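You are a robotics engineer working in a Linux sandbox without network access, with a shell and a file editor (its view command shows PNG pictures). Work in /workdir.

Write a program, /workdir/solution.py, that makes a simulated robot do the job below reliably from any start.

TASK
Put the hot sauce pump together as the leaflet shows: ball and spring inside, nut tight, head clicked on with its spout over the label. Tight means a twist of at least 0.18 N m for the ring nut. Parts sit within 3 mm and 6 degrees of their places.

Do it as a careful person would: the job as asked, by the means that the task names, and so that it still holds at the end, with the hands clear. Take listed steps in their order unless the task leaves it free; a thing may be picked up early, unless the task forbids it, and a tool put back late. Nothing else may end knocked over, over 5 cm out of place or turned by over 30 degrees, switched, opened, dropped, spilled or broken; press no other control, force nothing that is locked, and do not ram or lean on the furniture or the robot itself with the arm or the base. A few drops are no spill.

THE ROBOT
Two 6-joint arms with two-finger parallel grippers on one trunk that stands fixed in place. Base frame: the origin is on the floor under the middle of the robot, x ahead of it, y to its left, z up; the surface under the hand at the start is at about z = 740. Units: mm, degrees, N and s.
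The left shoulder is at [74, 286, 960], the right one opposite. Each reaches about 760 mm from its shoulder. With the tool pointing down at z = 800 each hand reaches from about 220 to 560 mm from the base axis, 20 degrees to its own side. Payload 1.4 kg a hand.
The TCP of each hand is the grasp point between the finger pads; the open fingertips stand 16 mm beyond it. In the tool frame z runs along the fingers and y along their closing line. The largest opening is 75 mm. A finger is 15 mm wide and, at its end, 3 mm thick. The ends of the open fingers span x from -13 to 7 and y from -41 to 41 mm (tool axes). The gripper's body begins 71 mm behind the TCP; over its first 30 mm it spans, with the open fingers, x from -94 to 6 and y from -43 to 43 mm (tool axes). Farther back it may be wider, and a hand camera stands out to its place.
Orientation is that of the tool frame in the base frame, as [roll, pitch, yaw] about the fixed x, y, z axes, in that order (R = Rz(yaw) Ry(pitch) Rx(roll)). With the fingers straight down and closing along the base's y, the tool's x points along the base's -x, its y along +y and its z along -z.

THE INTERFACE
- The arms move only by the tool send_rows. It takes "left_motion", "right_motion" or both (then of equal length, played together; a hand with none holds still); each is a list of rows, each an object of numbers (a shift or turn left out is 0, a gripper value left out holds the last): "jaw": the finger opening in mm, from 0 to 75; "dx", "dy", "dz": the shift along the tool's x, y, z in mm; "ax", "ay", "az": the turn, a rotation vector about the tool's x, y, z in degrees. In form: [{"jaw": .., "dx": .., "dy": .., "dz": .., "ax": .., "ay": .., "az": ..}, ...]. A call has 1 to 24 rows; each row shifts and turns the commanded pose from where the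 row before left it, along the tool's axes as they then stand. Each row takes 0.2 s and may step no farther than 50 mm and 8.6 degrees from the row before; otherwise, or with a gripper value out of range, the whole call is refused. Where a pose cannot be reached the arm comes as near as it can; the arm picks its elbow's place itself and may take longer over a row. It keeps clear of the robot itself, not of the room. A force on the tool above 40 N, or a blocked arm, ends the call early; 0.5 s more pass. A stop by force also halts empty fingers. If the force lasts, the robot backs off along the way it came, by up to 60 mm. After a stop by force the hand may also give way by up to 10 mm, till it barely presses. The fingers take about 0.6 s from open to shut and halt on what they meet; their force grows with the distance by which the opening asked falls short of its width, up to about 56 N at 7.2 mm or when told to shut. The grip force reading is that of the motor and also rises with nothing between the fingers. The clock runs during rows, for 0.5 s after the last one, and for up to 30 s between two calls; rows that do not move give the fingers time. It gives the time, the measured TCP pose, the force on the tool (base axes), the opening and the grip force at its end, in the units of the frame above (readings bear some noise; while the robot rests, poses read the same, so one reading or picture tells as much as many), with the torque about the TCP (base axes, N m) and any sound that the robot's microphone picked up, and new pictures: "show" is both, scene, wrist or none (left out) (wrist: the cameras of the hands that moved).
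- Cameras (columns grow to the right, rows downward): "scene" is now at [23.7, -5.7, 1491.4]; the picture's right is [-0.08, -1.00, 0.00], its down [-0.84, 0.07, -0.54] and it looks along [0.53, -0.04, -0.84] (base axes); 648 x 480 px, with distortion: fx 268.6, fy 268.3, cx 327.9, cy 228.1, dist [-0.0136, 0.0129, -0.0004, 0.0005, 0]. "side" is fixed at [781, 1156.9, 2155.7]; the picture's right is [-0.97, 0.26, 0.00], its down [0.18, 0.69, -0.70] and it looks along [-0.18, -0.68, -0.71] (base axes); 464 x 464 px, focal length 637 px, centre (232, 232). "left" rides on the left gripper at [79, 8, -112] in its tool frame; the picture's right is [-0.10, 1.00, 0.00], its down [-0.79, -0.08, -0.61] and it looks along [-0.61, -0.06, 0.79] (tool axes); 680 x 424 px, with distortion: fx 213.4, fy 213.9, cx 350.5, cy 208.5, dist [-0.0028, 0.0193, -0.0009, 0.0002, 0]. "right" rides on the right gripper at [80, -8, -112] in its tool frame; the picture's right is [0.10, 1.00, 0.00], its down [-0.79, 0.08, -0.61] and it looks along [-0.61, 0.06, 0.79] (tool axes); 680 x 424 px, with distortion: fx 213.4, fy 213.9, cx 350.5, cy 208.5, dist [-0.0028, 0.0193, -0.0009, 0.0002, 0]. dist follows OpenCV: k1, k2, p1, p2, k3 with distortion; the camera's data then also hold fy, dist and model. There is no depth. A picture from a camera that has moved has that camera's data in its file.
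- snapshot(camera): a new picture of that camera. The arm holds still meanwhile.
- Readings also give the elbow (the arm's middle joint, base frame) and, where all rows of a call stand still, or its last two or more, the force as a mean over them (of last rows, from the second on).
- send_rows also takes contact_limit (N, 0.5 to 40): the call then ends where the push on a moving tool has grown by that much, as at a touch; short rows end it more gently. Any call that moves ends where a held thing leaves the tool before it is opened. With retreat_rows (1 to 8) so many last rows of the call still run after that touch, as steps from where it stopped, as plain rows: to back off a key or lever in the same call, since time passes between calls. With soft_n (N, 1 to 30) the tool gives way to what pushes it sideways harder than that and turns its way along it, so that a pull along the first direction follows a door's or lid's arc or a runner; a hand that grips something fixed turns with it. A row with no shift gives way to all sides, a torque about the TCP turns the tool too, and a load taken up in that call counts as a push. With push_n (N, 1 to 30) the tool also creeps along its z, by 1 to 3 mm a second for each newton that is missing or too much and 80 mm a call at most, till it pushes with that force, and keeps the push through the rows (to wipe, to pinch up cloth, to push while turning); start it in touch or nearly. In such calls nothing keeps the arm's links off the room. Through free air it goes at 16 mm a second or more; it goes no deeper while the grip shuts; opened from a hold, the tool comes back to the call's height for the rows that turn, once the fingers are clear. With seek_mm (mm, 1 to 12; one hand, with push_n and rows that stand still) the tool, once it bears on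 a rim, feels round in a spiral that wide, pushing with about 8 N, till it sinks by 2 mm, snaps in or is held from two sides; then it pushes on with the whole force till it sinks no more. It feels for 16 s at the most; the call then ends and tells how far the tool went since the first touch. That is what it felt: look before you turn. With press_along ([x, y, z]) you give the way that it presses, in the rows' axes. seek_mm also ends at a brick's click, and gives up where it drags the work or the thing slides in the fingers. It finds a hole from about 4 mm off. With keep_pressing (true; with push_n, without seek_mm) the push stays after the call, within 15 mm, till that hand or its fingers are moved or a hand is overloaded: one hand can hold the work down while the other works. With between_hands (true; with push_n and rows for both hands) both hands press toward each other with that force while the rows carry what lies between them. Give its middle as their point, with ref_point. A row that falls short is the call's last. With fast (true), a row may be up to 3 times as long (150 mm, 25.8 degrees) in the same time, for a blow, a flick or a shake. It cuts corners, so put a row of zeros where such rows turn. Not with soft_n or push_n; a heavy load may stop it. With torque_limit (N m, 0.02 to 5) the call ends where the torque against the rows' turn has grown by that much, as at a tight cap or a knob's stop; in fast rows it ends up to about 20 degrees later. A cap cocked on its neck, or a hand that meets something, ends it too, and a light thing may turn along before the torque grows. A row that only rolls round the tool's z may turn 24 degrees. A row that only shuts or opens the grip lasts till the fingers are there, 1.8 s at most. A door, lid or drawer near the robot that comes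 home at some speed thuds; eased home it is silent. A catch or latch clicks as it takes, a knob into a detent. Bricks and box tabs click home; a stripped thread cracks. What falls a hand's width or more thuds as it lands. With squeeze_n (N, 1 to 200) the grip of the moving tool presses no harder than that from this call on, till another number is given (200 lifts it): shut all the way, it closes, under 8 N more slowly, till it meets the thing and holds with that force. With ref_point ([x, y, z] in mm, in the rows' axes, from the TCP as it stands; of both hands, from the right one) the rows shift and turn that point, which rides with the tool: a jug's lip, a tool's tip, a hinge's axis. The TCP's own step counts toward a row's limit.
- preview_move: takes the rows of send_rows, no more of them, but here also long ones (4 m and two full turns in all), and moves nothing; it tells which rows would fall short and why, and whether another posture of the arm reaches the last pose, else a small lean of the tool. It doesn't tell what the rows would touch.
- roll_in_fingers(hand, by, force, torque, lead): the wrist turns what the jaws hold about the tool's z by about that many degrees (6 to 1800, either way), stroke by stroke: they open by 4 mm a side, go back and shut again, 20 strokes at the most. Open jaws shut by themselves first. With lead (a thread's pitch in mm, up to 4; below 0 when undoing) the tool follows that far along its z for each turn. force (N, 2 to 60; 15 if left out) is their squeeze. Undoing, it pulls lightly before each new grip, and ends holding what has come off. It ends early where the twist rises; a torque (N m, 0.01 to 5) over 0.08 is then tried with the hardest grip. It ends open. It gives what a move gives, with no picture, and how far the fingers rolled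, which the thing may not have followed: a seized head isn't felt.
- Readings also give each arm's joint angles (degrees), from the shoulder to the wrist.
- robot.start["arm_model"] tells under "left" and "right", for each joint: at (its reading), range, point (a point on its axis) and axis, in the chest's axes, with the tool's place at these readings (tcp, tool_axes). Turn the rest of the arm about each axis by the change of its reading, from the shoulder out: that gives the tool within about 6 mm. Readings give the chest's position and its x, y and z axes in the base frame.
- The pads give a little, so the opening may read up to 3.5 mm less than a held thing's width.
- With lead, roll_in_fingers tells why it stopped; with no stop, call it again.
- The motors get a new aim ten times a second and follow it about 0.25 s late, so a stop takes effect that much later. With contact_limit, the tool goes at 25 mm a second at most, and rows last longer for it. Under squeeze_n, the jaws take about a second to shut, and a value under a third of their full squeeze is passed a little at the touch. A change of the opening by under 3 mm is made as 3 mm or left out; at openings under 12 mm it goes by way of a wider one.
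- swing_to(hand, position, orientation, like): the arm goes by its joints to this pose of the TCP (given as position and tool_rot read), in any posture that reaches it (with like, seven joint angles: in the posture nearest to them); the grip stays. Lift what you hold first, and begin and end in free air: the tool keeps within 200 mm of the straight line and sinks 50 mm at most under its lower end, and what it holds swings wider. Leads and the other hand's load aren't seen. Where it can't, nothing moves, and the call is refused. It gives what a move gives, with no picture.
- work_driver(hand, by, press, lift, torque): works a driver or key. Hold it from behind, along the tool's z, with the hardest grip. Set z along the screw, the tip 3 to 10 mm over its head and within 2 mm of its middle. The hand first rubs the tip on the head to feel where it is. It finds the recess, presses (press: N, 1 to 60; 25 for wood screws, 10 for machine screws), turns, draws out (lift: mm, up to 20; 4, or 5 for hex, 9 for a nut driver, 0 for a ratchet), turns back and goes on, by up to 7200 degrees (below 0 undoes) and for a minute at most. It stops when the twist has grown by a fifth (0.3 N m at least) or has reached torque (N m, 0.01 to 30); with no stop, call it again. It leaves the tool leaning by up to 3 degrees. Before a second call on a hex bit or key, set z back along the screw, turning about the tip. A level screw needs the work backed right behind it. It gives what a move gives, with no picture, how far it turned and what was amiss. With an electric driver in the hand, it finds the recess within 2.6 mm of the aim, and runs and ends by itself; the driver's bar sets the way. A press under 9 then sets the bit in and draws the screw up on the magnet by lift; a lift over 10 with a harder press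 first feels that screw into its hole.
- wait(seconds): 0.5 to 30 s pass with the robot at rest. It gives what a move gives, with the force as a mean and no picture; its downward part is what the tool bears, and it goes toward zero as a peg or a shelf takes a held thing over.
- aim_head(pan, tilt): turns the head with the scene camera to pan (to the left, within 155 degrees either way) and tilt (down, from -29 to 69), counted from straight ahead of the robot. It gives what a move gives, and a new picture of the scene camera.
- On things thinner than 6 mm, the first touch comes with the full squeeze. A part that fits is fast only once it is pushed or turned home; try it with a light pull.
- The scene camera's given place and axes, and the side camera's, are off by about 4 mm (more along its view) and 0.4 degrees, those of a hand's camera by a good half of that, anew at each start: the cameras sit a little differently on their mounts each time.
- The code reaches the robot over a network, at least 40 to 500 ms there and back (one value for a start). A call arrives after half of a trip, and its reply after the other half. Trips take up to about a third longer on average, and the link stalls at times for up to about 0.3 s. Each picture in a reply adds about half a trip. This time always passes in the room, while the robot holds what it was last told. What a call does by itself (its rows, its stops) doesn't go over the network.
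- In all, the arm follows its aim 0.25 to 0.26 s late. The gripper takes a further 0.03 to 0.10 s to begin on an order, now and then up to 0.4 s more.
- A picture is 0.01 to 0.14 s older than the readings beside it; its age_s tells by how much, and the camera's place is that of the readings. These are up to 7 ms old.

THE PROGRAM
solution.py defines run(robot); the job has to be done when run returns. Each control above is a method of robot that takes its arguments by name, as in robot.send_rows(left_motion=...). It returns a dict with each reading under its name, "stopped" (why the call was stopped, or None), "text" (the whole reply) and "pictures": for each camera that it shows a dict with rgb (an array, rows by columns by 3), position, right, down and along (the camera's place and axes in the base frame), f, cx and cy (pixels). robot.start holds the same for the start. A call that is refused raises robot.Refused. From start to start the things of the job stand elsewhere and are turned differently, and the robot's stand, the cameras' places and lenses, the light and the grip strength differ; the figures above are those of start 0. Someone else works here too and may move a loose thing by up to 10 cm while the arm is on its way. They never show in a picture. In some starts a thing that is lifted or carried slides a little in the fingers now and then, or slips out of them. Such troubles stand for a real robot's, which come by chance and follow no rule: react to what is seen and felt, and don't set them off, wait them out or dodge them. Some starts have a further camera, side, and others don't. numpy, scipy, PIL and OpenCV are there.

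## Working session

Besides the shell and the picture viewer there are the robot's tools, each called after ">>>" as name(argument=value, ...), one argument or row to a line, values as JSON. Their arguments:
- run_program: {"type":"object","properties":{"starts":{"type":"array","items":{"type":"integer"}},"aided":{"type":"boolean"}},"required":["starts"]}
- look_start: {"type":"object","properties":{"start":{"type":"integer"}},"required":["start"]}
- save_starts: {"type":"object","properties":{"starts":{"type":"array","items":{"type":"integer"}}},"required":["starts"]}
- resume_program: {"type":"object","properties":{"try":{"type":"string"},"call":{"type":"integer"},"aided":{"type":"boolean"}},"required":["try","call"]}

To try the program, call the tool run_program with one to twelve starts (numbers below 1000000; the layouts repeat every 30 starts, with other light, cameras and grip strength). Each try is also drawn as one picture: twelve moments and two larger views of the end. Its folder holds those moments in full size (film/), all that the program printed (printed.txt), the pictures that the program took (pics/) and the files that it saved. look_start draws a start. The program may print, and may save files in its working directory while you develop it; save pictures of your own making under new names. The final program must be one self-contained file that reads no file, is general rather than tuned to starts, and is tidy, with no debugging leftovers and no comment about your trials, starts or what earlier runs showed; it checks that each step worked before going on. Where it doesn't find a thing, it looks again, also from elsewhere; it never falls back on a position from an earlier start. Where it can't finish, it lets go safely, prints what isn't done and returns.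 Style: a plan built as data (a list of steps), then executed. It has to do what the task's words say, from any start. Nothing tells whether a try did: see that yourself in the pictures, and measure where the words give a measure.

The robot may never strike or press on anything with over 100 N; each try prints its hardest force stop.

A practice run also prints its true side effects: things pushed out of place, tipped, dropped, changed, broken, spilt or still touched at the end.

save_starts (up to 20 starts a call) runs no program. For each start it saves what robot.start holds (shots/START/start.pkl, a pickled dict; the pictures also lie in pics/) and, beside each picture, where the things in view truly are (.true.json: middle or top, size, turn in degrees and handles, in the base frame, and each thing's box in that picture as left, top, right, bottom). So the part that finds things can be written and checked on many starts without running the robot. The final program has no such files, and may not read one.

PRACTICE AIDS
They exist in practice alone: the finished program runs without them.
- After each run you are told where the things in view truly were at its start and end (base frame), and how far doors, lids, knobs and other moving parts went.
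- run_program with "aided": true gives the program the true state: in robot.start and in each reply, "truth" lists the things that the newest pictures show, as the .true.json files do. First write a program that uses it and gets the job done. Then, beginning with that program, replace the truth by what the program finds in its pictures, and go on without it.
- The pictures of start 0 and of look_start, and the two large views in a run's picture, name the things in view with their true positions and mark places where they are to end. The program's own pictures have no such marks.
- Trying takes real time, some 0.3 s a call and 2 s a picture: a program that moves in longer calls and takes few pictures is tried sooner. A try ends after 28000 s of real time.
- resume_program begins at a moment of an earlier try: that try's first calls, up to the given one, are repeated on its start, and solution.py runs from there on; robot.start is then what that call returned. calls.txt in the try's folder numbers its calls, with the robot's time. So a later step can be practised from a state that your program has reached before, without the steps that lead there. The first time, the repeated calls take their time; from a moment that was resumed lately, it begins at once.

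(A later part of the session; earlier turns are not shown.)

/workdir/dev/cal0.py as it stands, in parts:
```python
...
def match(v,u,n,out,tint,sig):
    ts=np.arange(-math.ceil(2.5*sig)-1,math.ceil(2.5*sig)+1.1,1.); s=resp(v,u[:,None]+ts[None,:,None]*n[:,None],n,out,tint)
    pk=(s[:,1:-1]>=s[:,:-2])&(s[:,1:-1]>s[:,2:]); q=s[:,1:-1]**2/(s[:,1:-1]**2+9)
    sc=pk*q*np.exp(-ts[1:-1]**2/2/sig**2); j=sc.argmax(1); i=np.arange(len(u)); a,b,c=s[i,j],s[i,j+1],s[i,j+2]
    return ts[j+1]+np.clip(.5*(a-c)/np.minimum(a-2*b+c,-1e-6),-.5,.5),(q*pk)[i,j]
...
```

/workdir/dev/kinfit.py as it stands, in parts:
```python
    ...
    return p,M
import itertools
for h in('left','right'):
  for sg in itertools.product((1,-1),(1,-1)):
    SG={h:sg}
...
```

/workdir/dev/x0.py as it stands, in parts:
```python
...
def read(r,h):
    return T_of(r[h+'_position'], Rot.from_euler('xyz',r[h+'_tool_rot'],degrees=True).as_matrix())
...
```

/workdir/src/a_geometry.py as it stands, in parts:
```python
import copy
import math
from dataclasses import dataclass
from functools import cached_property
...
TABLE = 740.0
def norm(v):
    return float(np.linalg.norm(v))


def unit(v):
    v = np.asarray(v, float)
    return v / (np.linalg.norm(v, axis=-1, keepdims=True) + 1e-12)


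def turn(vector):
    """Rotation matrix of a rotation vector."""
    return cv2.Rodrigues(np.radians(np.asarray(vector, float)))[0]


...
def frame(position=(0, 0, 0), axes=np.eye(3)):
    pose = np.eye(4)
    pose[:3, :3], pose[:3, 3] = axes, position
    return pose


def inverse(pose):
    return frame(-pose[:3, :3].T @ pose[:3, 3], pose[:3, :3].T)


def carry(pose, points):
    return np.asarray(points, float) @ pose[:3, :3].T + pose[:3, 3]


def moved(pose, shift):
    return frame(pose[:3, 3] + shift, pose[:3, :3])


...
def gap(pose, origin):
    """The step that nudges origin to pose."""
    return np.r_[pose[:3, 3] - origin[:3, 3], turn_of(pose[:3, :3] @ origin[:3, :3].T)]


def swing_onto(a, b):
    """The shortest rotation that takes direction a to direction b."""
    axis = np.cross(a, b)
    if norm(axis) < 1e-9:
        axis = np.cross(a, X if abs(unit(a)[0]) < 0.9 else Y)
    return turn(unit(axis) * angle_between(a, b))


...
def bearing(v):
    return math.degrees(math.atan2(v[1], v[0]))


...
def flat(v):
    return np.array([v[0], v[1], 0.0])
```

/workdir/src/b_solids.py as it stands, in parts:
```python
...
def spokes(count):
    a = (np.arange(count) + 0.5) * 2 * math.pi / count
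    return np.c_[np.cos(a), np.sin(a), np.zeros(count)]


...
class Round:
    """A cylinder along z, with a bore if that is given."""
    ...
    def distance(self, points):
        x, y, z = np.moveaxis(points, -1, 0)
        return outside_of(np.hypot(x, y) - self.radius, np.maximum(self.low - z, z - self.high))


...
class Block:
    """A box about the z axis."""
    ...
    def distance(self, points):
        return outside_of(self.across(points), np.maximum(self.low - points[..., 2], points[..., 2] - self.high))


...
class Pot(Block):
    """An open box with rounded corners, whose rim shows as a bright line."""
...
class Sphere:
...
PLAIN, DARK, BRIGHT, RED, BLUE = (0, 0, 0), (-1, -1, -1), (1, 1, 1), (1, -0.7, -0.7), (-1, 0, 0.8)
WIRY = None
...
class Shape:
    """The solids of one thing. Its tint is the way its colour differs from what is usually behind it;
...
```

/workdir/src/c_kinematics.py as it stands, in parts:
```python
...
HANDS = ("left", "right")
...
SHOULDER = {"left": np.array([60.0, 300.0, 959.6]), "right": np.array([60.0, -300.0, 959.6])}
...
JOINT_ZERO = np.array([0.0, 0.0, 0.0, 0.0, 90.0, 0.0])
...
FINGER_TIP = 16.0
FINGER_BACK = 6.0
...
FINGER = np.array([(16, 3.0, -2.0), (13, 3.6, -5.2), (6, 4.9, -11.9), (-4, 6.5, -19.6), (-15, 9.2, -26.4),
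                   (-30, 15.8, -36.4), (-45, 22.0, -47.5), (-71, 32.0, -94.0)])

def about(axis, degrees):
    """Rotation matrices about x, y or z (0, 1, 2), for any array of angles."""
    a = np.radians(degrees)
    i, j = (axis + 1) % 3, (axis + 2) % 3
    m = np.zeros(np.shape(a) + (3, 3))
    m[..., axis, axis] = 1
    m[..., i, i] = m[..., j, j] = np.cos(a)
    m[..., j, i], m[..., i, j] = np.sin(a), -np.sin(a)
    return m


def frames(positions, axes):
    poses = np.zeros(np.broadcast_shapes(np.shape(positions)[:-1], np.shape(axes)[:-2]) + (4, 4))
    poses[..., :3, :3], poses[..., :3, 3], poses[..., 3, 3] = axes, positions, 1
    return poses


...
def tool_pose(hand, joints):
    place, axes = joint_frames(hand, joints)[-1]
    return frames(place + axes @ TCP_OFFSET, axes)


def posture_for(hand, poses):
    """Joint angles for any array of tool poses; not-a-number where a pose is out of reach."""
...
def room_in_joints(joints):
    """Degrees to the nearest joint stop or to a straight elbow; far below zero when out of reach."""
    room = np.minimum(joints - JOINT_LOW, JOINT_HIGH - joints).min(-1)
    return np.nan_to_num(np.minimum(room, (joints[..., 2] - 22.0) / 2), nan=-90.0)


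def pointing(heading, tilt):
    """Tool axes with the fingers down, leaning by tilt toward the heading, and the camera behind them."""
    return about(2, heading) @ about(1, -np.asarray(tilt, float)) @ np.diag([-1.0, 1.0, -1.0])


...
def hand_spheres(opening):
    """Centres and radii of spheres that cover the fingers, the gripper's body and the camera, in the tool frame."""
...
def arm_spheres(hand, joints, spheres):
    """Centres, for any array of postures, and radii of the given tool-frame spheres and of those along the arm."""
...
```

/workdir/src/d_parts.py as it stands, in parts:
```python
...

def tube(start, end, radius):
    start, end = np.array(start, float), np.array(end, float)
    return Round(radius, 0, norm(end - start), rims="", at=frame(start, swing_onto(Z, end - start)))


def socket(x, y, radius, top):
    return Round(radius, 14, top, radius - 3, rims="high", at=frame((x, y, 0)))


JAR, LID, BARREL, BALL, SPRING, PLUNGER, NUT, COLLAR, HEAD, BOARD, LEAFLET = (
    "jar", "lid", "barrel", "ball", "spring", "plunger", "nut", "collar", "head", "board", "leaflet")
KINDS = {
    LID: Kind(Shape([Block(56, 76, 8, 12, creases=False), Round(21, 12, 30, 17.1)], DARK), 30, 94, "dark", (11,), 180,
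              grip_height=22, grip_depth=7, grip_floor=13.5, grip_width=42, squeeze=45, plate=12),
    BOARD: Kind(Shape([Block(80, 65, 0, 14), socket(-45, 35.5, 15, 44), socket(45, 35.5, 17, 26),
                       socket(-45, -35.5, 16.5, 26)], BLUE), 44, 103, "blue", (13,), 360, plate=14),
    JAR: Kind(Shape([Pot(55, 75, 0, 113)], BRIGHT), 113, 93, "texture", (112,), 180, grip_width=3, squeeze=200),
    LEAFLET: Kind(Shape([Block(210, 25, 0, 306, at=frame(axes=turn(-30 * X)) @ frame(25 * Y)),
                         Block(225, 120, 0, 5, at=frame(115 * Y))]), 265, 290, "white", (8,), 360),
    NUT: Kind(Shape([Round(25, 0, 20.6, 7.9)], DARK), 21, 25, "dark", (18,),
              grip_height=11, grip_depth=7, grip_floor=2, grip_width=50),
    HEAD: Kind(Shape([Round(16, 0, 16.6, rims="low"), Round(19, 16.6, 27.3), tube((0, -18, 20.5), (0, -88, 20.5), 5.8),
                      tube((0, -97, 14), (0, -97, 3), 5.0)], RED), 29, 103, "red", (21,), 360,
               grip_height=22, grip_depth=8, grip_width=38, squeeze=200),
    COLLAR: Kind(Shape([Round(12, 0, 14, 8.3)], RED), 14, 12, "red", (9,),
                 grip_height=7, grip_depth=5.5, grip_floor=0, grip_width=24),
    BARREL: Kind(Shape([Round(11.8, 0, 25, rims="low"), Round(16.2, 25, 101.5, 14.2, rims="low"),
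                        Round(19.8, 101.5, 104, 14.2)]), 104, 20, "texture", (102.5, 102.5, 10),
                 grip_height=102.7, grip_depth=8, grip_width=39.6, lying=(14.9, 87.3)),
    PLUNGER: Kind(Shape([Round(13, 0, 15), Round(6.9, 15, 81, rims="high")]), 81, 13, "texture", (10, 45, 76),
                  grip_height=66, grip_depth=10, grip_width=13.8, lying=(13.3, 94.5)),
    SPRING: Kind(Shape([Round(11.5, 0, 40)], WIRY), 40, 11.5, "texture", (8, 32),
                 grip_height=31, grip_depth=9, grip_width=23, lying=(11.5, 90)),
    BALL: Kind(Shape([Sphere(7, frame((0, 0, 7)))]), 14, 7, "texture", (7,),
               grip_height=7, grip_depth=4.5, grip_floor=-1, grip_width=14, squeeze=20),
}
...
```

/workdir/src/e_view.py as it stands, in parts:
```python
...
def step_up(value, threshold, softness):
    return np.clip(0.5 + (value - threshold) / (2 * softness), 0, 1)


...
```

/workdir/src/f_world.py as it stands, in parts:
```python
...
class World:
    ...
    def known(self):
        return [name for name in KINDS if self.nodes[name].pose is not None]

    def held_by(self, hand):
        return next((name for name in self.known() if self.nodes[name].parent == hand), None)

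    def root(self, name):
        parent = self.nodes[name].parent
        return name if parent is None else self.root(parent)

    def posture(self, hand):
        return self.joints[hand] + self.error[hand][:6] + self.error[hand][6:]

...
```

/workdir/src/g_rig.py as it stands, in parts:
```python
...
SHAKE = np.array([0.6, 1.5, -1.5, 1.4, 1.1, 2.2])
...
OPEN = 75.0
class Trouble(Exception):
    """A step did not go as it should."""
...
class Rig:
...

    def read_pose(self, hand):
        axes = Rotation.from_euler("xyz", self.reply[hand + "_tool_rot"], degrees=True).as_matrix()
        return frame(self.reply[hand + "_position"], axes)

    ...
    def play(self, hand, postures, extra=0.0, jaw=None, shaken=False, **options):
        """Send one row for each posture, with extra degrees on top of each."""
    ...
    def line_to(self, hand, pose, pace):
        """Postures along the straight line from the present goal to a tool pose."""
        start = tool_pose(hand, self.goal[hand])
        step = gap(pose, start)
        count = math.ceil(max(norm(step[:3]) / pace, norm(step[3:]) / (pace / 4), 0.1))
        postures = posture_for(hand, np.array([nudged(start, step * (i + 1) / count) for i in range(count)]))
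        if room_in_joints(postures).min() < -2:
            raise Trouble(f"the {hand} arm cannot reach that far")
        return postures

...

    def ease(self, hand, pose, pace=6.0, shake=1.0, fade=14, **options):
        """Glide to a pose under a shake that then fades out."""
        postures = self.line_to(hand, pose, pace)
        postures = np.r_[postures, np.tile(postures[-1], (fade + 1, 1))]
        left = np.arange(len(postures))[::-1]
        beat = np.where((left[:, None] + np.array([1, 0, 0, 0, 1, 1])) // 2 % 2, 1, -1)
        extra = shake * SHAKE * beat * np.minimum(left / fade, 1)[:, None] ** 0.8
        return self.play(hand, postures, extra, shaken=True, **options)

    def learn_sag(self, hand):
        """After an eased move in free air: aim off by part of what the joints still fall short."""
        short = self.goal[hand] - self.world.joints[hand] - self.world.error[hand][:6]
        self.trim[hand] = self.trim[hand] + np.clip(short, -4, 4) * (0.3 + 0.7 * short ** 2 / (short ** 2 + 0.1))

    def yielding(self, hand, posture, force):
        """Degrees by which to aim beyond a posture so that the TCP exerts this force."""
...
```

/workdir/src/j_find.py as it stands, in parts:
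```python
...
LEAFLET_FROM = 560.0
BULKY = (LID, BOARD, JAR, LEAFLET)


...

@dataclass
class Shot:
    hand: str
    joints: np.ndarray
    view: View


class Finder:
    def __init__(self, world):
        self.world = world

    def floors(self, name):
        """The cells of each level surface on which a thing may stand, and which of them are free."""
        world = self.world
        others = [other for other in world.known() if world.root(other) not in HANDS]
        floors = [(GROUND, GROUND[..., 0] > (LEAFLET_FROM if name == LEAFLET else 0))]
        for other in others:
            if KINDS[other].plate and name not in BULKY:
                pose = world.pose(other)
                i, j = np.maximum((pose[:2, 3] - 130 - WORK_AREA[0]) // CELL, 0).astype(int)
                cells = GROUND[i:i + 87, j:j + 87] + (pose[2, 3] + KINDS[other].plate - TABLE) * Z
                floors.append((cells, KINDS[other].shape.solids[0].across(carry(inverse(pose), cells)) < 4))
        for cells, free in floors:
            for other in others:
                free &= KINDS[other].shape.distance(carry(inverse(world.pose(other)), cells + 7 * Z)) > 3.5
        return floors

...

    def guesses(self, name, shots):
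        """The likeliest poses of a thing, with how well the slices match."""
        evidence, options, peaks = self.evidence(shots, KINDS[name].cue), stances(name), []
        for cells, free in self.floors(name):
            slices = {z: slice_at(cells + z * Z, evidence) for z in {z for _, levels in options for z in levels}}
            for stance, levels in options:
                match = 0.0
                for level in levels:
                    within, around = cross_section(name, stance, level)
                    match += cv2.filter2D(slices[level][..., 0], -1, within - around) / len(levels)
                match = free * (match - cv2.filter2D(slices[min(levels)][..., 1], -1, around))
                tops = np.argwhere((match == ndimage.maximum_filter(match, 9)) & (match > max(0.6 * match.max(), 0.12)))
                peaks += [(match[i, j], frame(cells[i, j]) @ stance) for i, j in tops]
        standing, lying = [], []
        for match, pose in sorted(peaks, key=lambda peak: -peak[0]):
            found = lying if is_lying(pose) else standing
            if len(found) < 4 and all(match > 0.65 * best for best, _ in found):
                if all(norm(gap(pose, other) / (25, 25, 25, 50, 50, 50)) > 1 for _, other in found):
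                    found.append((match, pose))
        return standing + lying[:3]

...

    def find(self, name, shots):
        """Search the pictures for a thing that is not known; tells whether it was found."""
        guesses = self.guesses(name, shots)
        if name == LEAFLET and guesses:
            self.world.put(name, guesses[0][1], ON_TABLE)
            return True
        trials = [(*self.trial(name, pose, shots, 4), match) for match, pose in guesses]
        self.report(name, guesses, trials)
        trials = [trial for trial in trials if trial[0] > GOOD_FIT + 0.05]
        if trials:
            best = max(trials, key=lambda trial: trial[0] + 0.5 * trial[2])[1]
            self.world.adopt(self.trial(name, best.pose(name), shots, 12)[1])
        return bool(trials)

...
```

View /workdir/v/a.png

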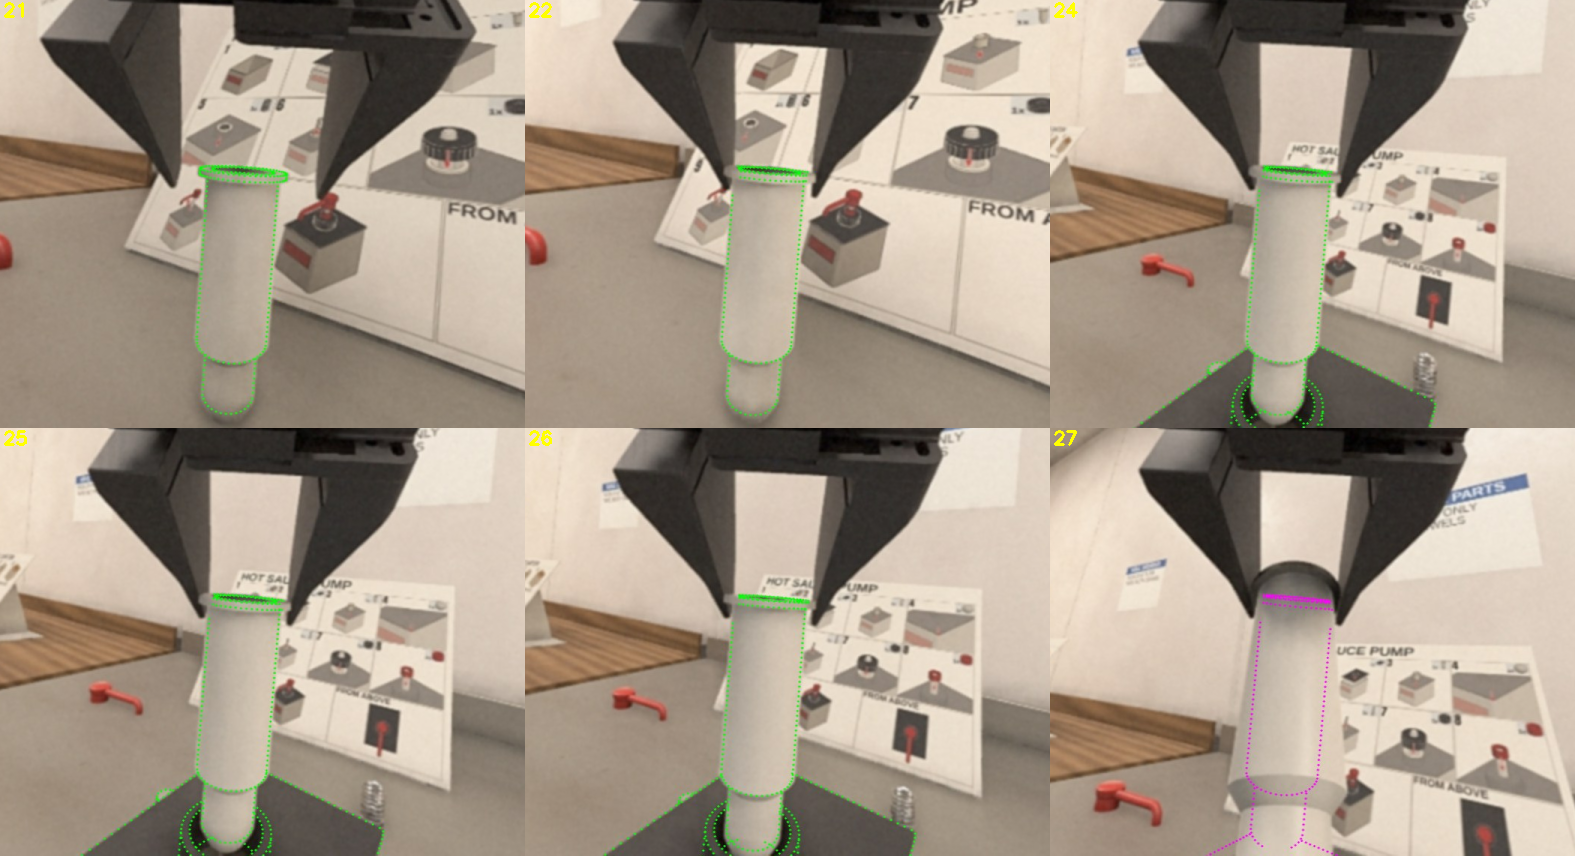

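```bash
cd /workdir && python - <<'E'
import re
def sub(path,a,b,n=1):
    s=open(path).read(); assert a in s,(path,a); open(path,'w').write(s.replace(a,b) if n==0 else s.replace(a,b,n))
# ---- parts
s=open('src/d_parts.py').read()
i=s.index('@dataclass\nclass Kind'); j=s.index('def tube')
s=s[:i]+'''@dataclass
class Pinch:
    height: float               # where on the thing's axis the pads take it
    width: float
    depth: float                # how far behind the fingertips that point lies
    floor: float = 1.0          # the fingertips stay above this height
    squeeze: float = 30.0


@dataclass
class Kind:
    shape: Shape
    height: float
    radius: float
    cue: str                    # what makes it stand out from the table
    levels: tuple               # the heights at which that cue is looked for
    symmetry: float = 0.0       # the turn about z that maps it onto itself; 0: any
    pinch: Pinch = None
    lying: tuple = None         # on its side: how high its foot's middle lies, and the angle of its axis to the vertical
    side_pinch: Pinch = None    # how it is taken then
    plate: float = 0.0          # the height of a flat top on which other things may stand


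'''+s[j:]
i=s.index('KINDS = {'); j=s.index('LABEL = ')
s=s[:i]+'''KINDS = {
    LID: Kind(Shape([Block(56, 76, 8, 12, creases=False), Round(21, 12, 30, 17.1)], DARK), 30, 94, "dark", (11,), 180,
              Pinch(22, 42, 7, floor=13.5, squeeze=200), plate=12),
    BOARD: Kind(Shape([Block(80, 65, 0, 14), socket(-45, 35.5, 15, 44), socket(45, 35.5, 17, 26),
                       socket(-45, -35.5, 16.5, 26)], BLUE), 44, 103, "blue", (13,), 360, plate=14),
    JAR: Kind(Shape([Pot(55, 75, 0, 113)], BRIGHT), 113, 93, "texture", (112,), 180, Pinch(99, 4, 10, squeeze=200)),
    LEAFLET: Kind(Shape([Block(210, 25, 0, 306, at=frame(axes=turn(-30 * X)) @ frame(25 * Y)),
                         Block(225, 120, 0, 5, at=frame(115 * Y))]), 265, 290, "white", (8,), 360),
    NUT: Kind(Shape([Round(25, 0, 20.6, 7.9)], DARK), 21, 25, "dark", (18,), pinch=Pinch(11, 50, 7, floor=2, squeeze=45)),
    HEAD: Kind(Shape([Round(16, 0, 16.6, rims="low"), Round(19, 16.6, 27.3), tube((0, -18, 20.5), (0, -88, 20.5), 5.8),
                      tube((0, -97, 14), (0, -97, 3), 5.0)], RED), 29, 103, "red", (21,), 360,
               Pinch(22, 38, 10, squeeze=200)),
    COLLAR: Kind(Shape([Round(12, 0, 14, 8.3)], RED), 14, 12, "red", (9,), pinch=Pinch(7, 24, 5.5, floor=0),
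                 lying=(12, 90), side_pinch=Pinch(7, 24, 5, floor=0)),
    BARREL: Kind(Shape([Round(11.8, 0, 25, rims="low"), Round(16.2, 25, 101.5, 14.2, rims="low"),
                        Round(19.8, 101.5, 104, 14.2)]), 104, 20, "texture", (102.5, 102.5, 10),
                 pinch=Pinch(102.7, 39.6, 8, squeeze=40), lying=(14.9, 87.3), side_pinch=Pinch(55, 32.4, 8)),
    PLUNGER: Kind(Shape([Round(13, 0, 15), Round(6.9, 15, 81, rims="high")]), 81, 13, "texture", (10, 45, 76),
                  pinch=Pinch(66, 13.8, 10, squeeze=40), lying=(13.3, 94.5), side_pinch=Pinch(48, 13.8, 5, squeeze=40)),
    SPRING: Kind(Shape([Round(11.5, 0, 40)], WIRY), 40, 11.5, "texture", (8, 32), pinch=Pinch(31, 23, 9),
                 lying=(11.5, 90), side_pinch=Pinch(22, 23, 7)),
    BALL: Kind(Shape([Sphere(7, frame((0, 0, 7)))]), 14, 7, "texture", (7,), pinch=Pinch(7, 14, 4.5, floor=-1, squeeze=20)),
}
'''+s[j:]
open('src/d_parts.py','w').write(s)
# ---- rig
sub('src/g_rig.py','''        extra = shake * SHAKE * beat * np.minimum(left / fade, 1)[:, None] ** 0.8
        return self.play(hand, postures, extra, shaken=True, **options)''','''        size = SHAKE + (0, max(0.0, math.sin(math.radians(postures[-1, 1])) - 0.4), 0, 0, 0, 0)
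        extra = shake * size * beat * np.minimum(left / fade, 1)[:, None] ** 0.8
        return self.play(hand, postures, extra + self.yielding(hand, postures[-1], force), shaken=True, **options)''')
sub('src/g_rig.py','''pace=6.0, shake=1.0, fade=14, **options):
        """Glide to a pose under a shake that then fades out."""''','''pace=6.0, shake=1.0, fade=14, force=(0, 0, 0), **options):
        """Glide to a pose, exerting the force, under a shake that then fades out."""''')
sub('src/g_rig.py','''        self.trim[hand] = self.trim[hand] + np.clip(short, -4, 4) * (0.3 + 0.7 * short ** 2 / (short ** 2 + 0.1))''',
'''        step = np.clip(short, -1.5, 1.5) * (0.3 + 0.5 * short ** 2 / (short ** 2 + 0.3))
        self.trim[hand] = np.clip(self.trim[hand] + step, -2.5, 2.5)''')
sub('src/g_rig.py','''    def read_pose(self''','''    def target(self, hand):
        """The tool pose that the arm was last sent to."""
        return tool_pose(hand, self.goal[hand])

    def read_pose(self''')
sub('src/g_rig.py','start = tool_pose(hand, self.goal[hand])','start = self.target(hand)')
# ---- finder: search near a place
sub('src/j_find.py','''    def guesses(self, name, shots):
        """The likeliest poses of a thing, with how well the slices match."""''','''    def guesses(self, name, shots, middle, radius):
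        """The likeliest poses of a thing within the radius of a place, with how well the slices match."""''')
sub('src/j_find.py','''        for cells, free in self.floors(name):
''','''        for cells, free in self.floors(name):
            free &= np.linalg.norm((cells - middle)[..., :2], axis=-1) < radius
''')
sub('src/j_find.py','''    def find(self, name, shots):''','''    def find(self, name, shots, middle=TABLE * Z, radius=math.inf):''')
sub('src/j_find.py','guesses = self.guesses(name, shots)','guesses = self.guesses(name, shots, middle, radius)')
E
cat > src/h_plan.py <<'E'
# --------------------------------------------------------------------------- choosing grips, places and paths

HEADINGS = np.arange(0.0, 360.0, 10.0)
TILTS = np.array([-90.0, -75, -60, -45, -30, -20, -10, 0, 10, 20, 30, 38, 45, 50, 55, 60, 75, 90])
PLATFORM = Shape([Block(250, 480, 0, 895, at=frame((-80, 0, 0))), Round(70, 895, 1500)])
TABLE_FRONT = 205.0
PARKED = np.array([-35.0, -10.0, 95.0, 70.0, 90.0, 0.0])
RAISED = np.array([0.0, 0.0, 72.0, 72.0, 90.0, 0.0])
HOVER = 45.0
LIFT = 35.0


@dataclass
class Move:
    """A way to take a thing and to put it down: the tool's pose on it as it is taken, and the tool's at the end."""
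    cost: float = math.inf
    hand: str = None
    pinch: Pinch = None
    grip: np.ndarray = None
    tool: np.ndarray = None

    def goal(self):
        return self.tool @ inverse(self.grip)


def cheapest(moves):
    return min([Move(), *moves], key=lambda move: move.cost)


def other_hand(hand):
    return HANDS[hand == HANDS[0]]


def reach_to(hand, points):
    return np.linalg.norm((points - SHOULDER[hand])[..., :2], axis=-1)


def is_lying(pose):
    return pose[2, 2] < 0.7


def on_table(pose):
    """The pose stood upright on the table."""
    return frame(flat(pose[:3, 3]) + TABLE * Z, swing_onto(pose[:3, 2], Z) @ pose[:3, :3])


def pad_point(pinch):
    """The middle of the pads in the tool frame."""
    return np.array([np.interp(pinch.depth, (4, 10), (1.0, -2.5)), 0.0, FINGER_TIP - pinch.depth])


def grips_for(pinch):
    """Tool poses in a thing's frame, for each heading and tilt."""
    pad, axes = pad_point(pinch), pointing(HEADINGS[:, None], TILTS)
    height = np.maximum(pinch.height, pinch.floor - (axes @ (FINGER_CORNERS - pad).T)[..., 2, :].min(-1))
    return frames(height[..., None] * Z - axes @ pad, axes)


def rim_grips():
    """Tool poses in the jar's frame that take it by a wall."""
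    kind, grips = KINDS[JAR], []
    pot = kind.shape.solids[0]
    half = np.array([pot.half_x, pot.half_y, 0]) - pot.wall / 2
    for out, along in ((X, Y), (-X, Y), (Y, X), (-Y, X)):
        for share, way, tilt in itertools.product((-0.4, 0, 0.4), (1, -1), (-15, 0, 15, 30, 45, 55)):
            axes = pointing(bearing(way * along), tilt)
            grips.append(frame(half * (out + share * along) + kind.pinch.height * Z - axes @ pad_point(kind.pinch), axes))
    return np.array(grips)


def wide_opening(pinch):
    return min(OPEN, pinch.width + max(26, 42 - pinch.width))


def thing_spheres(name, pose):
    """Spheres that cover a thing at this pose."""
    kind = KINDS[name]
    if name == LID:
        spheres = [(x, y, 8, 14) for x in (-46, -23, 0, 23, 46) for y in (-66, -44, -22, 0, 22, 44, 66)]
    elif name == JAR:
        spheres = [(x, y, z, 13) for x in np.linspace(-44, 44, 5) for y in np.linspace(-64, 64, 7) for z in (10, 35, 100)]
    elif name == HEAD:
        spheres = [(0, 0, 15, 20)] + [(0, y, 14, 14) for y in (-30, -52, -74, -94)]
    else:
        r = min(kind.radius, kind.height / 2)
        ring = spokes(6) * (kind.radius - r) if kind.radius > r + 3 else np.zeros((1, 3))
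        spheres = [(x, y, z, r) for x, y, _ in ring for z in np.linspace(r, kind.height - r, int(kind.height / r))]
    spheres = np.array(spheres, float)
    return np.c_[carry(pose, spheres[:, :3]), spheres[:, 3]]


def room_around(spheres, obstacles):
    """The least distance from the spheres to the obstacles."""
    return min([math.inf] + [(shape.distance(carry(inverse(pose), spheres[:, :3])) - spheres[:, 3]).min()
                             for shape, pose, _ in obstacles])


def spaced(hand, stops, pace=26.0):
    """Postures on the way through the stops, a row's length apart."""
    path = [stops[0]]
    for a, b in zip(stops, stops[1:]):
        fine = tool_pose(hand, a + np.linspace(0, 1, 9)[:, None] * (b - a))
        steps = np.abs([gap(p, q) for p, q in zip(fine, fine[1:])]).sum(0)
        count = math.ceil(max(norm(steps[:3]) / pace, norm(steps[3:]) / 6.5, np.abs(b - a).max() / 7))
        path += [a + (b - a) * (i + 1) / count for i in range(count)]
    return np.array(path + [stops[-1]])


class Planner:
    def __init__(self, world):
        self.world = world

    def obstacle(self, name, pose=None):
        """A thing's shape, pose and outer radius."""
        kind = KINDS[name]
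        return kind.shape, self.world.pose(name) if pose is None else pose, math.hypot(kind.radius, kind.height)

    def obstacles(self, without=None):
        standing = [name for name in self.world.standing() if name != without]
        return [(PLATFORM, np.eye(4), math.inf)] + [self.obstacle(name) for name in standing]

    def clearance(self, hand, postures, spheres, obstacles, other_posture=PARKED):
        """The least distance from the arm and its spheres to the table, the obstacles and the other arm."""
        centres, radii = arm_spheres(hand, postures, spheres)
        room = centres[..., 2] - TABLE
        for shape, pose, reach in obstacles:
            near = np.linalg.norm(centres - pose[:3, 3], axis=-1) < reach + radii + 40
            if near.any():
                room[near] = np.minimum(room[near], shape.distance(carry(inverse(pose), centres[near])))
        for centre, radius in zip(*arm_spheres(other_hand(hand), other_posture, np.array([(-20, 0, -90, 125.0)]))):
            room = np.minimum(room, np.linalg.norm(centres - centre, axis=-1) - radius)
        return (room - radii).min(-1)

    def costs(self, hand, tools, rise, opening, obstacles, allowed=True):
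        """The cost of each tool pose, which must also work when raised and when drawn back."""
        variants = [tools, frames(tools[..., :3, 3] + rise * Z, tools[..., :3, :3])]
        variants += [tools @ frame(-back * Z) for back in (HOVER / 2, HOVER)]
        postures = posture_for(hand, np.stack(variants, -3))
        room = room_in_joints(postures).min(-1)
        cost = np.full(room.shape, np.inf)
        able = (room > 3.5) & allowed
        if able.any():
            spheres = hand_spheres(opening)
            spheres[spheres[:, 2] > 5, 3] -= 4
            clear = self.clearance(hand, postures[able], spheres, obstacles)
            least = np.minimum(clear.min(-1), 16)
            wrist = np.abs(postures[able][:, 0] - JOINT_ZERO)
            fair = 60 / np.minimum(room[able], 20) + wrist[:, 4] / 12 + wrist[:, 5] / 40
            fair += 40 / np.maximum(least + 0.2 * np.minimum(clear.mean(-1), 16), 1)
            cost[able] = np.where(least > 2, fair, np.inf)
        return cost

    def best_move(self, name, pose, goals, rise=LIFT, steepest=90.0):
        """The cheapest way to take a thing from a pose to one of the goals."""
        kind, obstacles, moves = KINDS[name], self.obstacles(name), []
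        pinch = kind.side_pinch if is_lying(pose) else kind.pinch
        grips, opening = grips_for(pinch), wide_opening(pinch)
        level = np.abs((pose @ grips)[..., 2, 1]) < (0.1 if is_lying(pose) else 1.0)
        for hand in HANDS:
            pick = self.costs(hand, pose @ grips, LIFT, opening, obstacles + [self.obstacle(name, pose)],
                              level & (np.abs(TILTS) <= steepest)) + np.abs(TILTS - 3) / 5
            for goal in goals if np.isfinite(pick).any() else ():
                useful = np.isfinite(pick) if kind.symmetry else np.isfinite(pick).any(0)
                place = self.costs(hand, goal @ grips, rise, opening, obstacles, useful)
                spun = np.indices(place.shape)[0] if kind.symmetry else np.broadcast_to(place.argmin(0), place.shape)
                total = pick + np.take_along_axis(place, spun, 0)
                i, j = np.unravel_index(total.argmin(), total.shape)
                moves.append(Move(total[i, j], hand, pinch, grips[i, j], goal @ grips[spun[i, j], j]))
        return cheapest(moves)

    def free_spots(self, name, near, hands, reserved=()):
        """Lists of poses in which a thing may be stood at one free place each, the handiest places first."""
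        kind, obstacles = KINDS[name], self.obstacles(name) + list(reserved)
        sides = [self.world.pose(other)[1, 3] for other in self.world.known() if other != LEAFLET]
        spots = np.array([(x, y, TABLE) for x in np.arange(250, 560, 30) for y in np.arange(min(sides), max(sides), 30)])
        room = np.min([shape.distance(carry(inverse(pose), spots + z * Z)) for shape, pose, _ in obstacles for z in (7, 100)], 0)
        stretch = np.min([np.abs(reach_to(hand, spots) - 320) for hand in hands], 0)
        cost = np.linalg.norm(spots - near, axis=1) / 250 + (stretch / 70) ** 2 + 150 / np.clip(room, 1, 110)
        taken = []
        for spot in spots[np.argsort(cost)]:
            if all(norm(spot - other) > 40 for other in taken):
                poses = [frame(spot, turn(yaw * Z)) for yaw in np.arange(0, kind.symmetry or 1, 30)]
                footprints = [thing_spheres(name, pose) for pose in poses]
                poses = [pose for pose, spheres in zip(poses, footprints)
                         if (spheres[:, 0] - spheres[:, 3]).min() > TABLE_FRONT and room_around(spheres, obstacles) > 22]
                if poses:
                    taken.append(spot)
                    yield poses

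    def relay(self, name, hands, onward=lambda pose: 0.0, reserved=()):
        """The best move to a free place near these hands; onward gives the cost of going on from there."""
        pose, moves = self.world.pose(name), []
        for goals in itertools.islice(self.free_spots(name, pose[:3, 3], hands, reserved), 40):
            move = self.best_move(name, pose, goals)
            if move.hand:
                move.cost += min(onward(move.goal()), 100.0) + 0.4 * len(moves)
                moves.append(move)
            if sum(move.cost < 100 for move in moves) >= 4:
                break
        return cheapest(moves)

    def resting_place(self, hand, name):
        """A pose on the table to which a hand can bring what it holds."""
        held, obstacles = self.world.nodes[name].pose, self.obstacles()
        for goals in itertools.islice(self.free_spots(name, self.world.pose(name)[:3, 3], [hand]), 40):
            if not KINDS[name].symmetry:
                goals = [goals[0] @ frame(axes=turn(yaw * Z)) for yaw in HEADINGS]
            costs = self.costs(hand, np.array(goals) @ inverse(held), LIFT, OPEN, obstacles)
            if np.isfinite(costs.min()):
                return goals[costs.argmin()]
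        raise Trouble(f"there is no place to put the {name} down")

    def jar_path(self):
        """The stops on the jar's cheapest way to where an arm can stand over it, and the parts in that way."""
        pose, others = self.world.pose(JAR), [name for name in self.world.standing() if name != JAR]
        body = thing_spheres(JAR, frame(axes=pose[:3, :3]))
        shifts = np.stack(np.mgrid[-480:61:15, -330:331:15], -1)
        places = pose[:3, 3] + np.dstack([shifts, np.zeros(shifts.shape[:2])])
        centres = places[:, :, None] + body[:, :3]
        room = np.array([(shape.distance(carry(inverse(at), centres)) - body[:, 3]).min(-1)
                         for shape, at, _ in map(self.obstacle, others)])
        start = np.argwhere(~shifts.any(-1))[0]
        hits = room < np.minimum(20, room[:, start[0], start[1]] - 1)[:, None, None]
        prices = np.array([math.inf if KINDS[name].pinch is None else 1.5 + (name in BULKY) for name in others])
        nearer, farther = np.sort([reach_to(hand, places) for hand in HANDS], 0)
        comfort = np.maximum(nearer - 350, 0) / 25 + 2.5 * step_up(farther, 455, 20)
        fit = (nearer > 250) & (nearer < 405) & ((centres[..., 0] - body[:, 3]).min(-1) > TABLE_FRONT)
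        best = (math.inf, None, None)
        for end in np.argwhere(fit):
            for stops in ([start, end], [start, (end[0], start[1]), end], [start, (start[0], end[1]), end]):
                cells = np.concatenate([np.linspace(a, b, 30) for a, b in zip(stops, stops[1:])]).round().astype(int)
                blocking = hits[:, cells[:, 0], cells[:, 1]].any(1)
                length = 15 * np.linalg.norm(np.diff(stops, axis=0), axis=1).sum()
                cost = comfort[tuple(end)] + length / 120 + 0.6 * (length > 0) * len(stops) + prices[blocking].sum()
                if cost < best[0]:
                    best = (cost, [places[tuple(stop)] for stop in stops], list(itertools.compress(others, blocking)))
        if best[1] is None:
            raise Trouble("the jar cannot be brought within reach")
        return best[1:]

    def best_drag(self, end):
        """The best grip on the jar's wall for sliding it toward a place, and how far that grip takes it."""
        pose, grips, pinch, moves = self.world.pose(JAR), rim_grips(), KINDS[JAR].pinch, []
        way, obstacles = flat(end - pose[:3, 3]), self.obstacles(JAR)
        levers = grips[:, :3, 3] @ pose[:3, :3].T
        awkward = np.abs(np.cross(unit(way), levers)[:, 2]) / 25 - levers @ unit(way) / 40 + 12 * (1 + grips[:, 2, 2])
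        for hand in HANDS:
            cost = self.costs(hand, pose @ grips, 0, wide_opening(pinch), obstacles + [self.obstacle(JAR)])
            for share in (0.25, 0.5, 0.75, 1.0):
                there = moved(pose, share * way) @ grips
                cost = np.maximum(cost, self.costs(hand, there, 0, wide_opening(pinch), obstacles, np.isfinite(cost)))
                i = (cost + awkward).argmin()
                moves.append(Move(cost[i] + awkward[i] + 30 * (1 - share), hand, pinch, grips[i], there[i]))
        return cheapest(moves)

    def route(self, hand, start, end, opening):
        """Postures that lead from start to end, as directly as leaves room."""
        held, spheres, obstacles = self.world.held_by(hand), hand_spheres(opening), self.obstacles()
        if held:
            spheres = np.r_[spheres, thing_spheres(held, self.world.nodes[held].pose)]
        other = self.world.posture(other_hand(hand))
        at_ends = np.minimum(self.clearance(hand, np.array([start, end]), spheres, obstacles, other), 28) - 3
        best, most = None, -np.inf
        for first, second in ((0, 0), (0.15, 0.15), (0.3, 0.3), (0.5, 0.2), (0.2, 0.5), (0.55, 0.55), (1, 1)):
            stops = [start] + [q + share * (RAISED - q) * (0, 1, 1, 1, 0.5, 0) for q, share in ((start, first), (end, second))]
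            path = spaced(hand, stops + [end])
            tips = tool_pose(hand, path)[:, :3, 3]
            needed = np.minimum.reduce([np.full(len(path), 28.0)] + [
                room + 0.2 * np.linalg.norm(tips - tip, axis=1) for room, tip in zip(at_ends, tips[[0, -1]])])
            spare = (self.clearance(hand, path, spheres, obstacles, other) - needed).min()
            if spare > most:
                best, most = path, spare
            if spare >= 0:
                break
        return best[1:]


E
python - <<'E'
def sub(path,a,b):
    s=open(path).read(); assert a in s,(path,a); open(path,'w').write(s.replace(a,b,1))
import os; os.chdir('/workdir')
sub('src/a_geometry.py','import math\n','import itertools\nimport math\n')
sub('src/c_kinematics.py','\n\n\ndef about(','\nFINGER_CORNERS = np.array([(FINGER_BACK, 0, FINGER_TIP), (FINGER[0, 2], 0, FINGER_TIP)])\n\n\ndef about(')
sub('src/f_world.py','    def held_by(','    def standing(self):\n        return [name for name in self.known() if self.root(name) not in HANDS]\n\n    def held_by(')
sub('src/j_find.py','others = [other for other in world.known() if world.root(other) not in HANDS]','others = world.standing()')
sub('src/j_find.py','BULKY = (LID, BOARD, JAR, LEAFLET)\n','')
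sub('src/d_parts.py','LABEL = ','BULKY = (LID, BOARD, JAR, LEAFLET)\nLABEL = ')
E
cat dev/base.py; cat dev/fd.py; ls shots/0 shots/0/pics
```

```text
import sys,glob,pickle,time,os
sys.path.insert(0,'/workdir/dev')
_ns=globals()
for _f in sorted(glob.glob('/workdir/src/*.py'))+['/workdir/dev/hook.py']: exec(compile(open(_f).read(),_f,'exec'),_ns)
from plot import grid,plot
def rundir(r): return glob.glob('/workdir/runs/%s*'%r)[0]
def shot(r,n):
    h,rep,w=pickle.load(open('%s/w%03d.pkl'%(rundir(r),n),'rb')); v=View(rep['pictures'][h])
    v.cover([carry(inverse(w.nodes[camera_of(h)].pose),x) for x in gripper_hulls(rep[h+'_width'])]); return h,rep,w,v
def draw(v,fit,size=250,g=.7,text=None,dots=True):
    if fit.edges is None: return np.zeros((size,size,3),np.uint8)
    u=fit.edges.pixels; c=(u.min(0)+u.max(0))/2; h=(u.max(0)-u.min(0)).max()/2+8; k=size/2/h
    M=np.array([[-k,0,size/2+k*c[0]],[0,-k,size/2+k*c[1]]]); im=cv2.warpAffine((255*(v.colour[:,:,::-1]/255.)**g).astype(np.uint8),M,(size,size),flags=cv2.INTER_CUBIC)
    for p in u@M[:,:2].T+M[:,2] if dots else []: cv2.circle(im,tuple((p*8).astype(int)),7,(0,255,0),-1,cv2.LINE_AA,3)
    cv2.putText(im,text or '%.2f'%fit.score,(3,14),0,.5,(0,255,255)); return im
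def survey_of(s):
    f=sorted(glob.glob('/workdir/runs/*_start%d/survey.pkl'%s))[0]; log,fr,tr=pickle.load(open(f,'rb')); return log,tr
exec(open('/workdir/dev/base.py').read())
class FakeRobot:
    Refused=Exception
    def __init__(s,st): s.start=st
def truth_of(s):
    log,tr=survey_of(s); return log,{NAME.get(k,k):v for k,v in tr.items()}
def aligned(W,tr):
    ns=[n for n in (LID,BOARD,JAR,NUT,HEAD,COLLAR) if n in W.known() and norm(W.pose(n)[:2,3]-tpose(tr[n])[:2,3])<30]
    a=np.array([W.pose(n)[:3,3] for n in ns]); b=np.array([tpose(tr[n])[:3,3] for n in ns]); p,q=a-a.mean(0),b-b.mean(0)
    R=turn(Z*math.degrees(math.atan2(np.cross(p,q)[:,2].sum(),(p*q).sum()))); return frame(b.mean(0)-R@a.mean(0),R)
def err(W,n,t,A):
    T=A@W.pose(n); 
    if t['tilt']: return carry(T,Z*KINDS[n].height/2)[:2]-t['centre'][:2],angle_between(T[:3,2],Z)-t['tilt']
    g=gap(T,tpose(t)); return g[:3],(wrap(g[5],KINDS[n].symmetry) if KINDS[n].symmetry else angle_between(T[:3,2],Z))
def load(s):
    log,tr=truth_of(s); w=Worker(FakeRobot(log[0])); shots=[]
    for h,r in log[1:]:
        w.rig.take(r); shots.append(Shot(h,w.world.joints[h],w.eyes.develop(h)))
    return w,shots,tr
if __name__=='__main__':
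  V='-v' in sys.argv
  for s in map(int,[a for a in sys.argv[1:] if a[0]!='-']):
    w,shots,tr=load(s); F=Finder(w.world); t0=time.time(); rep={}
    def report(n,g,t):
        rep[n]=' '.join('[%s%.2f %.2f%s]'%('*' if norm(carry(x[1].pose(n),Z*KINDS[n].height/2)[:2]-(tr[n]['centre'][:2] if n!=HEAD else tpose(tr[n])[:2,3]))<20 else '',x[2],x[0],'L'*int(is_lying(x[1].pose(n)))) for x in t)
    F.report=report; print('== start',s); ts={}
    for n in KINDS: t=time.time(); F.find(n,shots); ts[n]=time.time()-t
    A=aligned(w.world,tr)
    for n in KINDS:
        if n in w.world.known():
            e,a=err(w.world,n,tr[n],A); bad=norm(e)>(5 if n!=LEAFLET else 15) or abs(a)>5
        else: e,a,bad='NOT FOUND',0,True
        if bad or V: print('  ','!!' if bad else '  ',n,e,'%.1f'%a,rep.get(n,''),'%.1fs'%ts[n])
    a=F.label_shown(shots); w.world.nodes[JAR].pose=w.world.pose(JAR)@frame(axes=turn(Z*180)); b=F.label_shown(shots)
    if abs(wrap(gap(w.world.pose(JAR),tpose(tr[JAR]))[5]))<90: a,b=b,a
    print('   label side %.2f/%.2f other %.2f/%.2f'%(*a,*b),'time %.0f'%(time.time()-t0))
shots/0:
pics
start.pkl

shots/0/pics:
000_left.json
000_left.png
000_left.true.json
000_right.json
000_right.png
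000_right.true.json
000_scene.json
000_scene.png
000_scene.true.json
000_side.json
000_side.png
000_side.true.json
```

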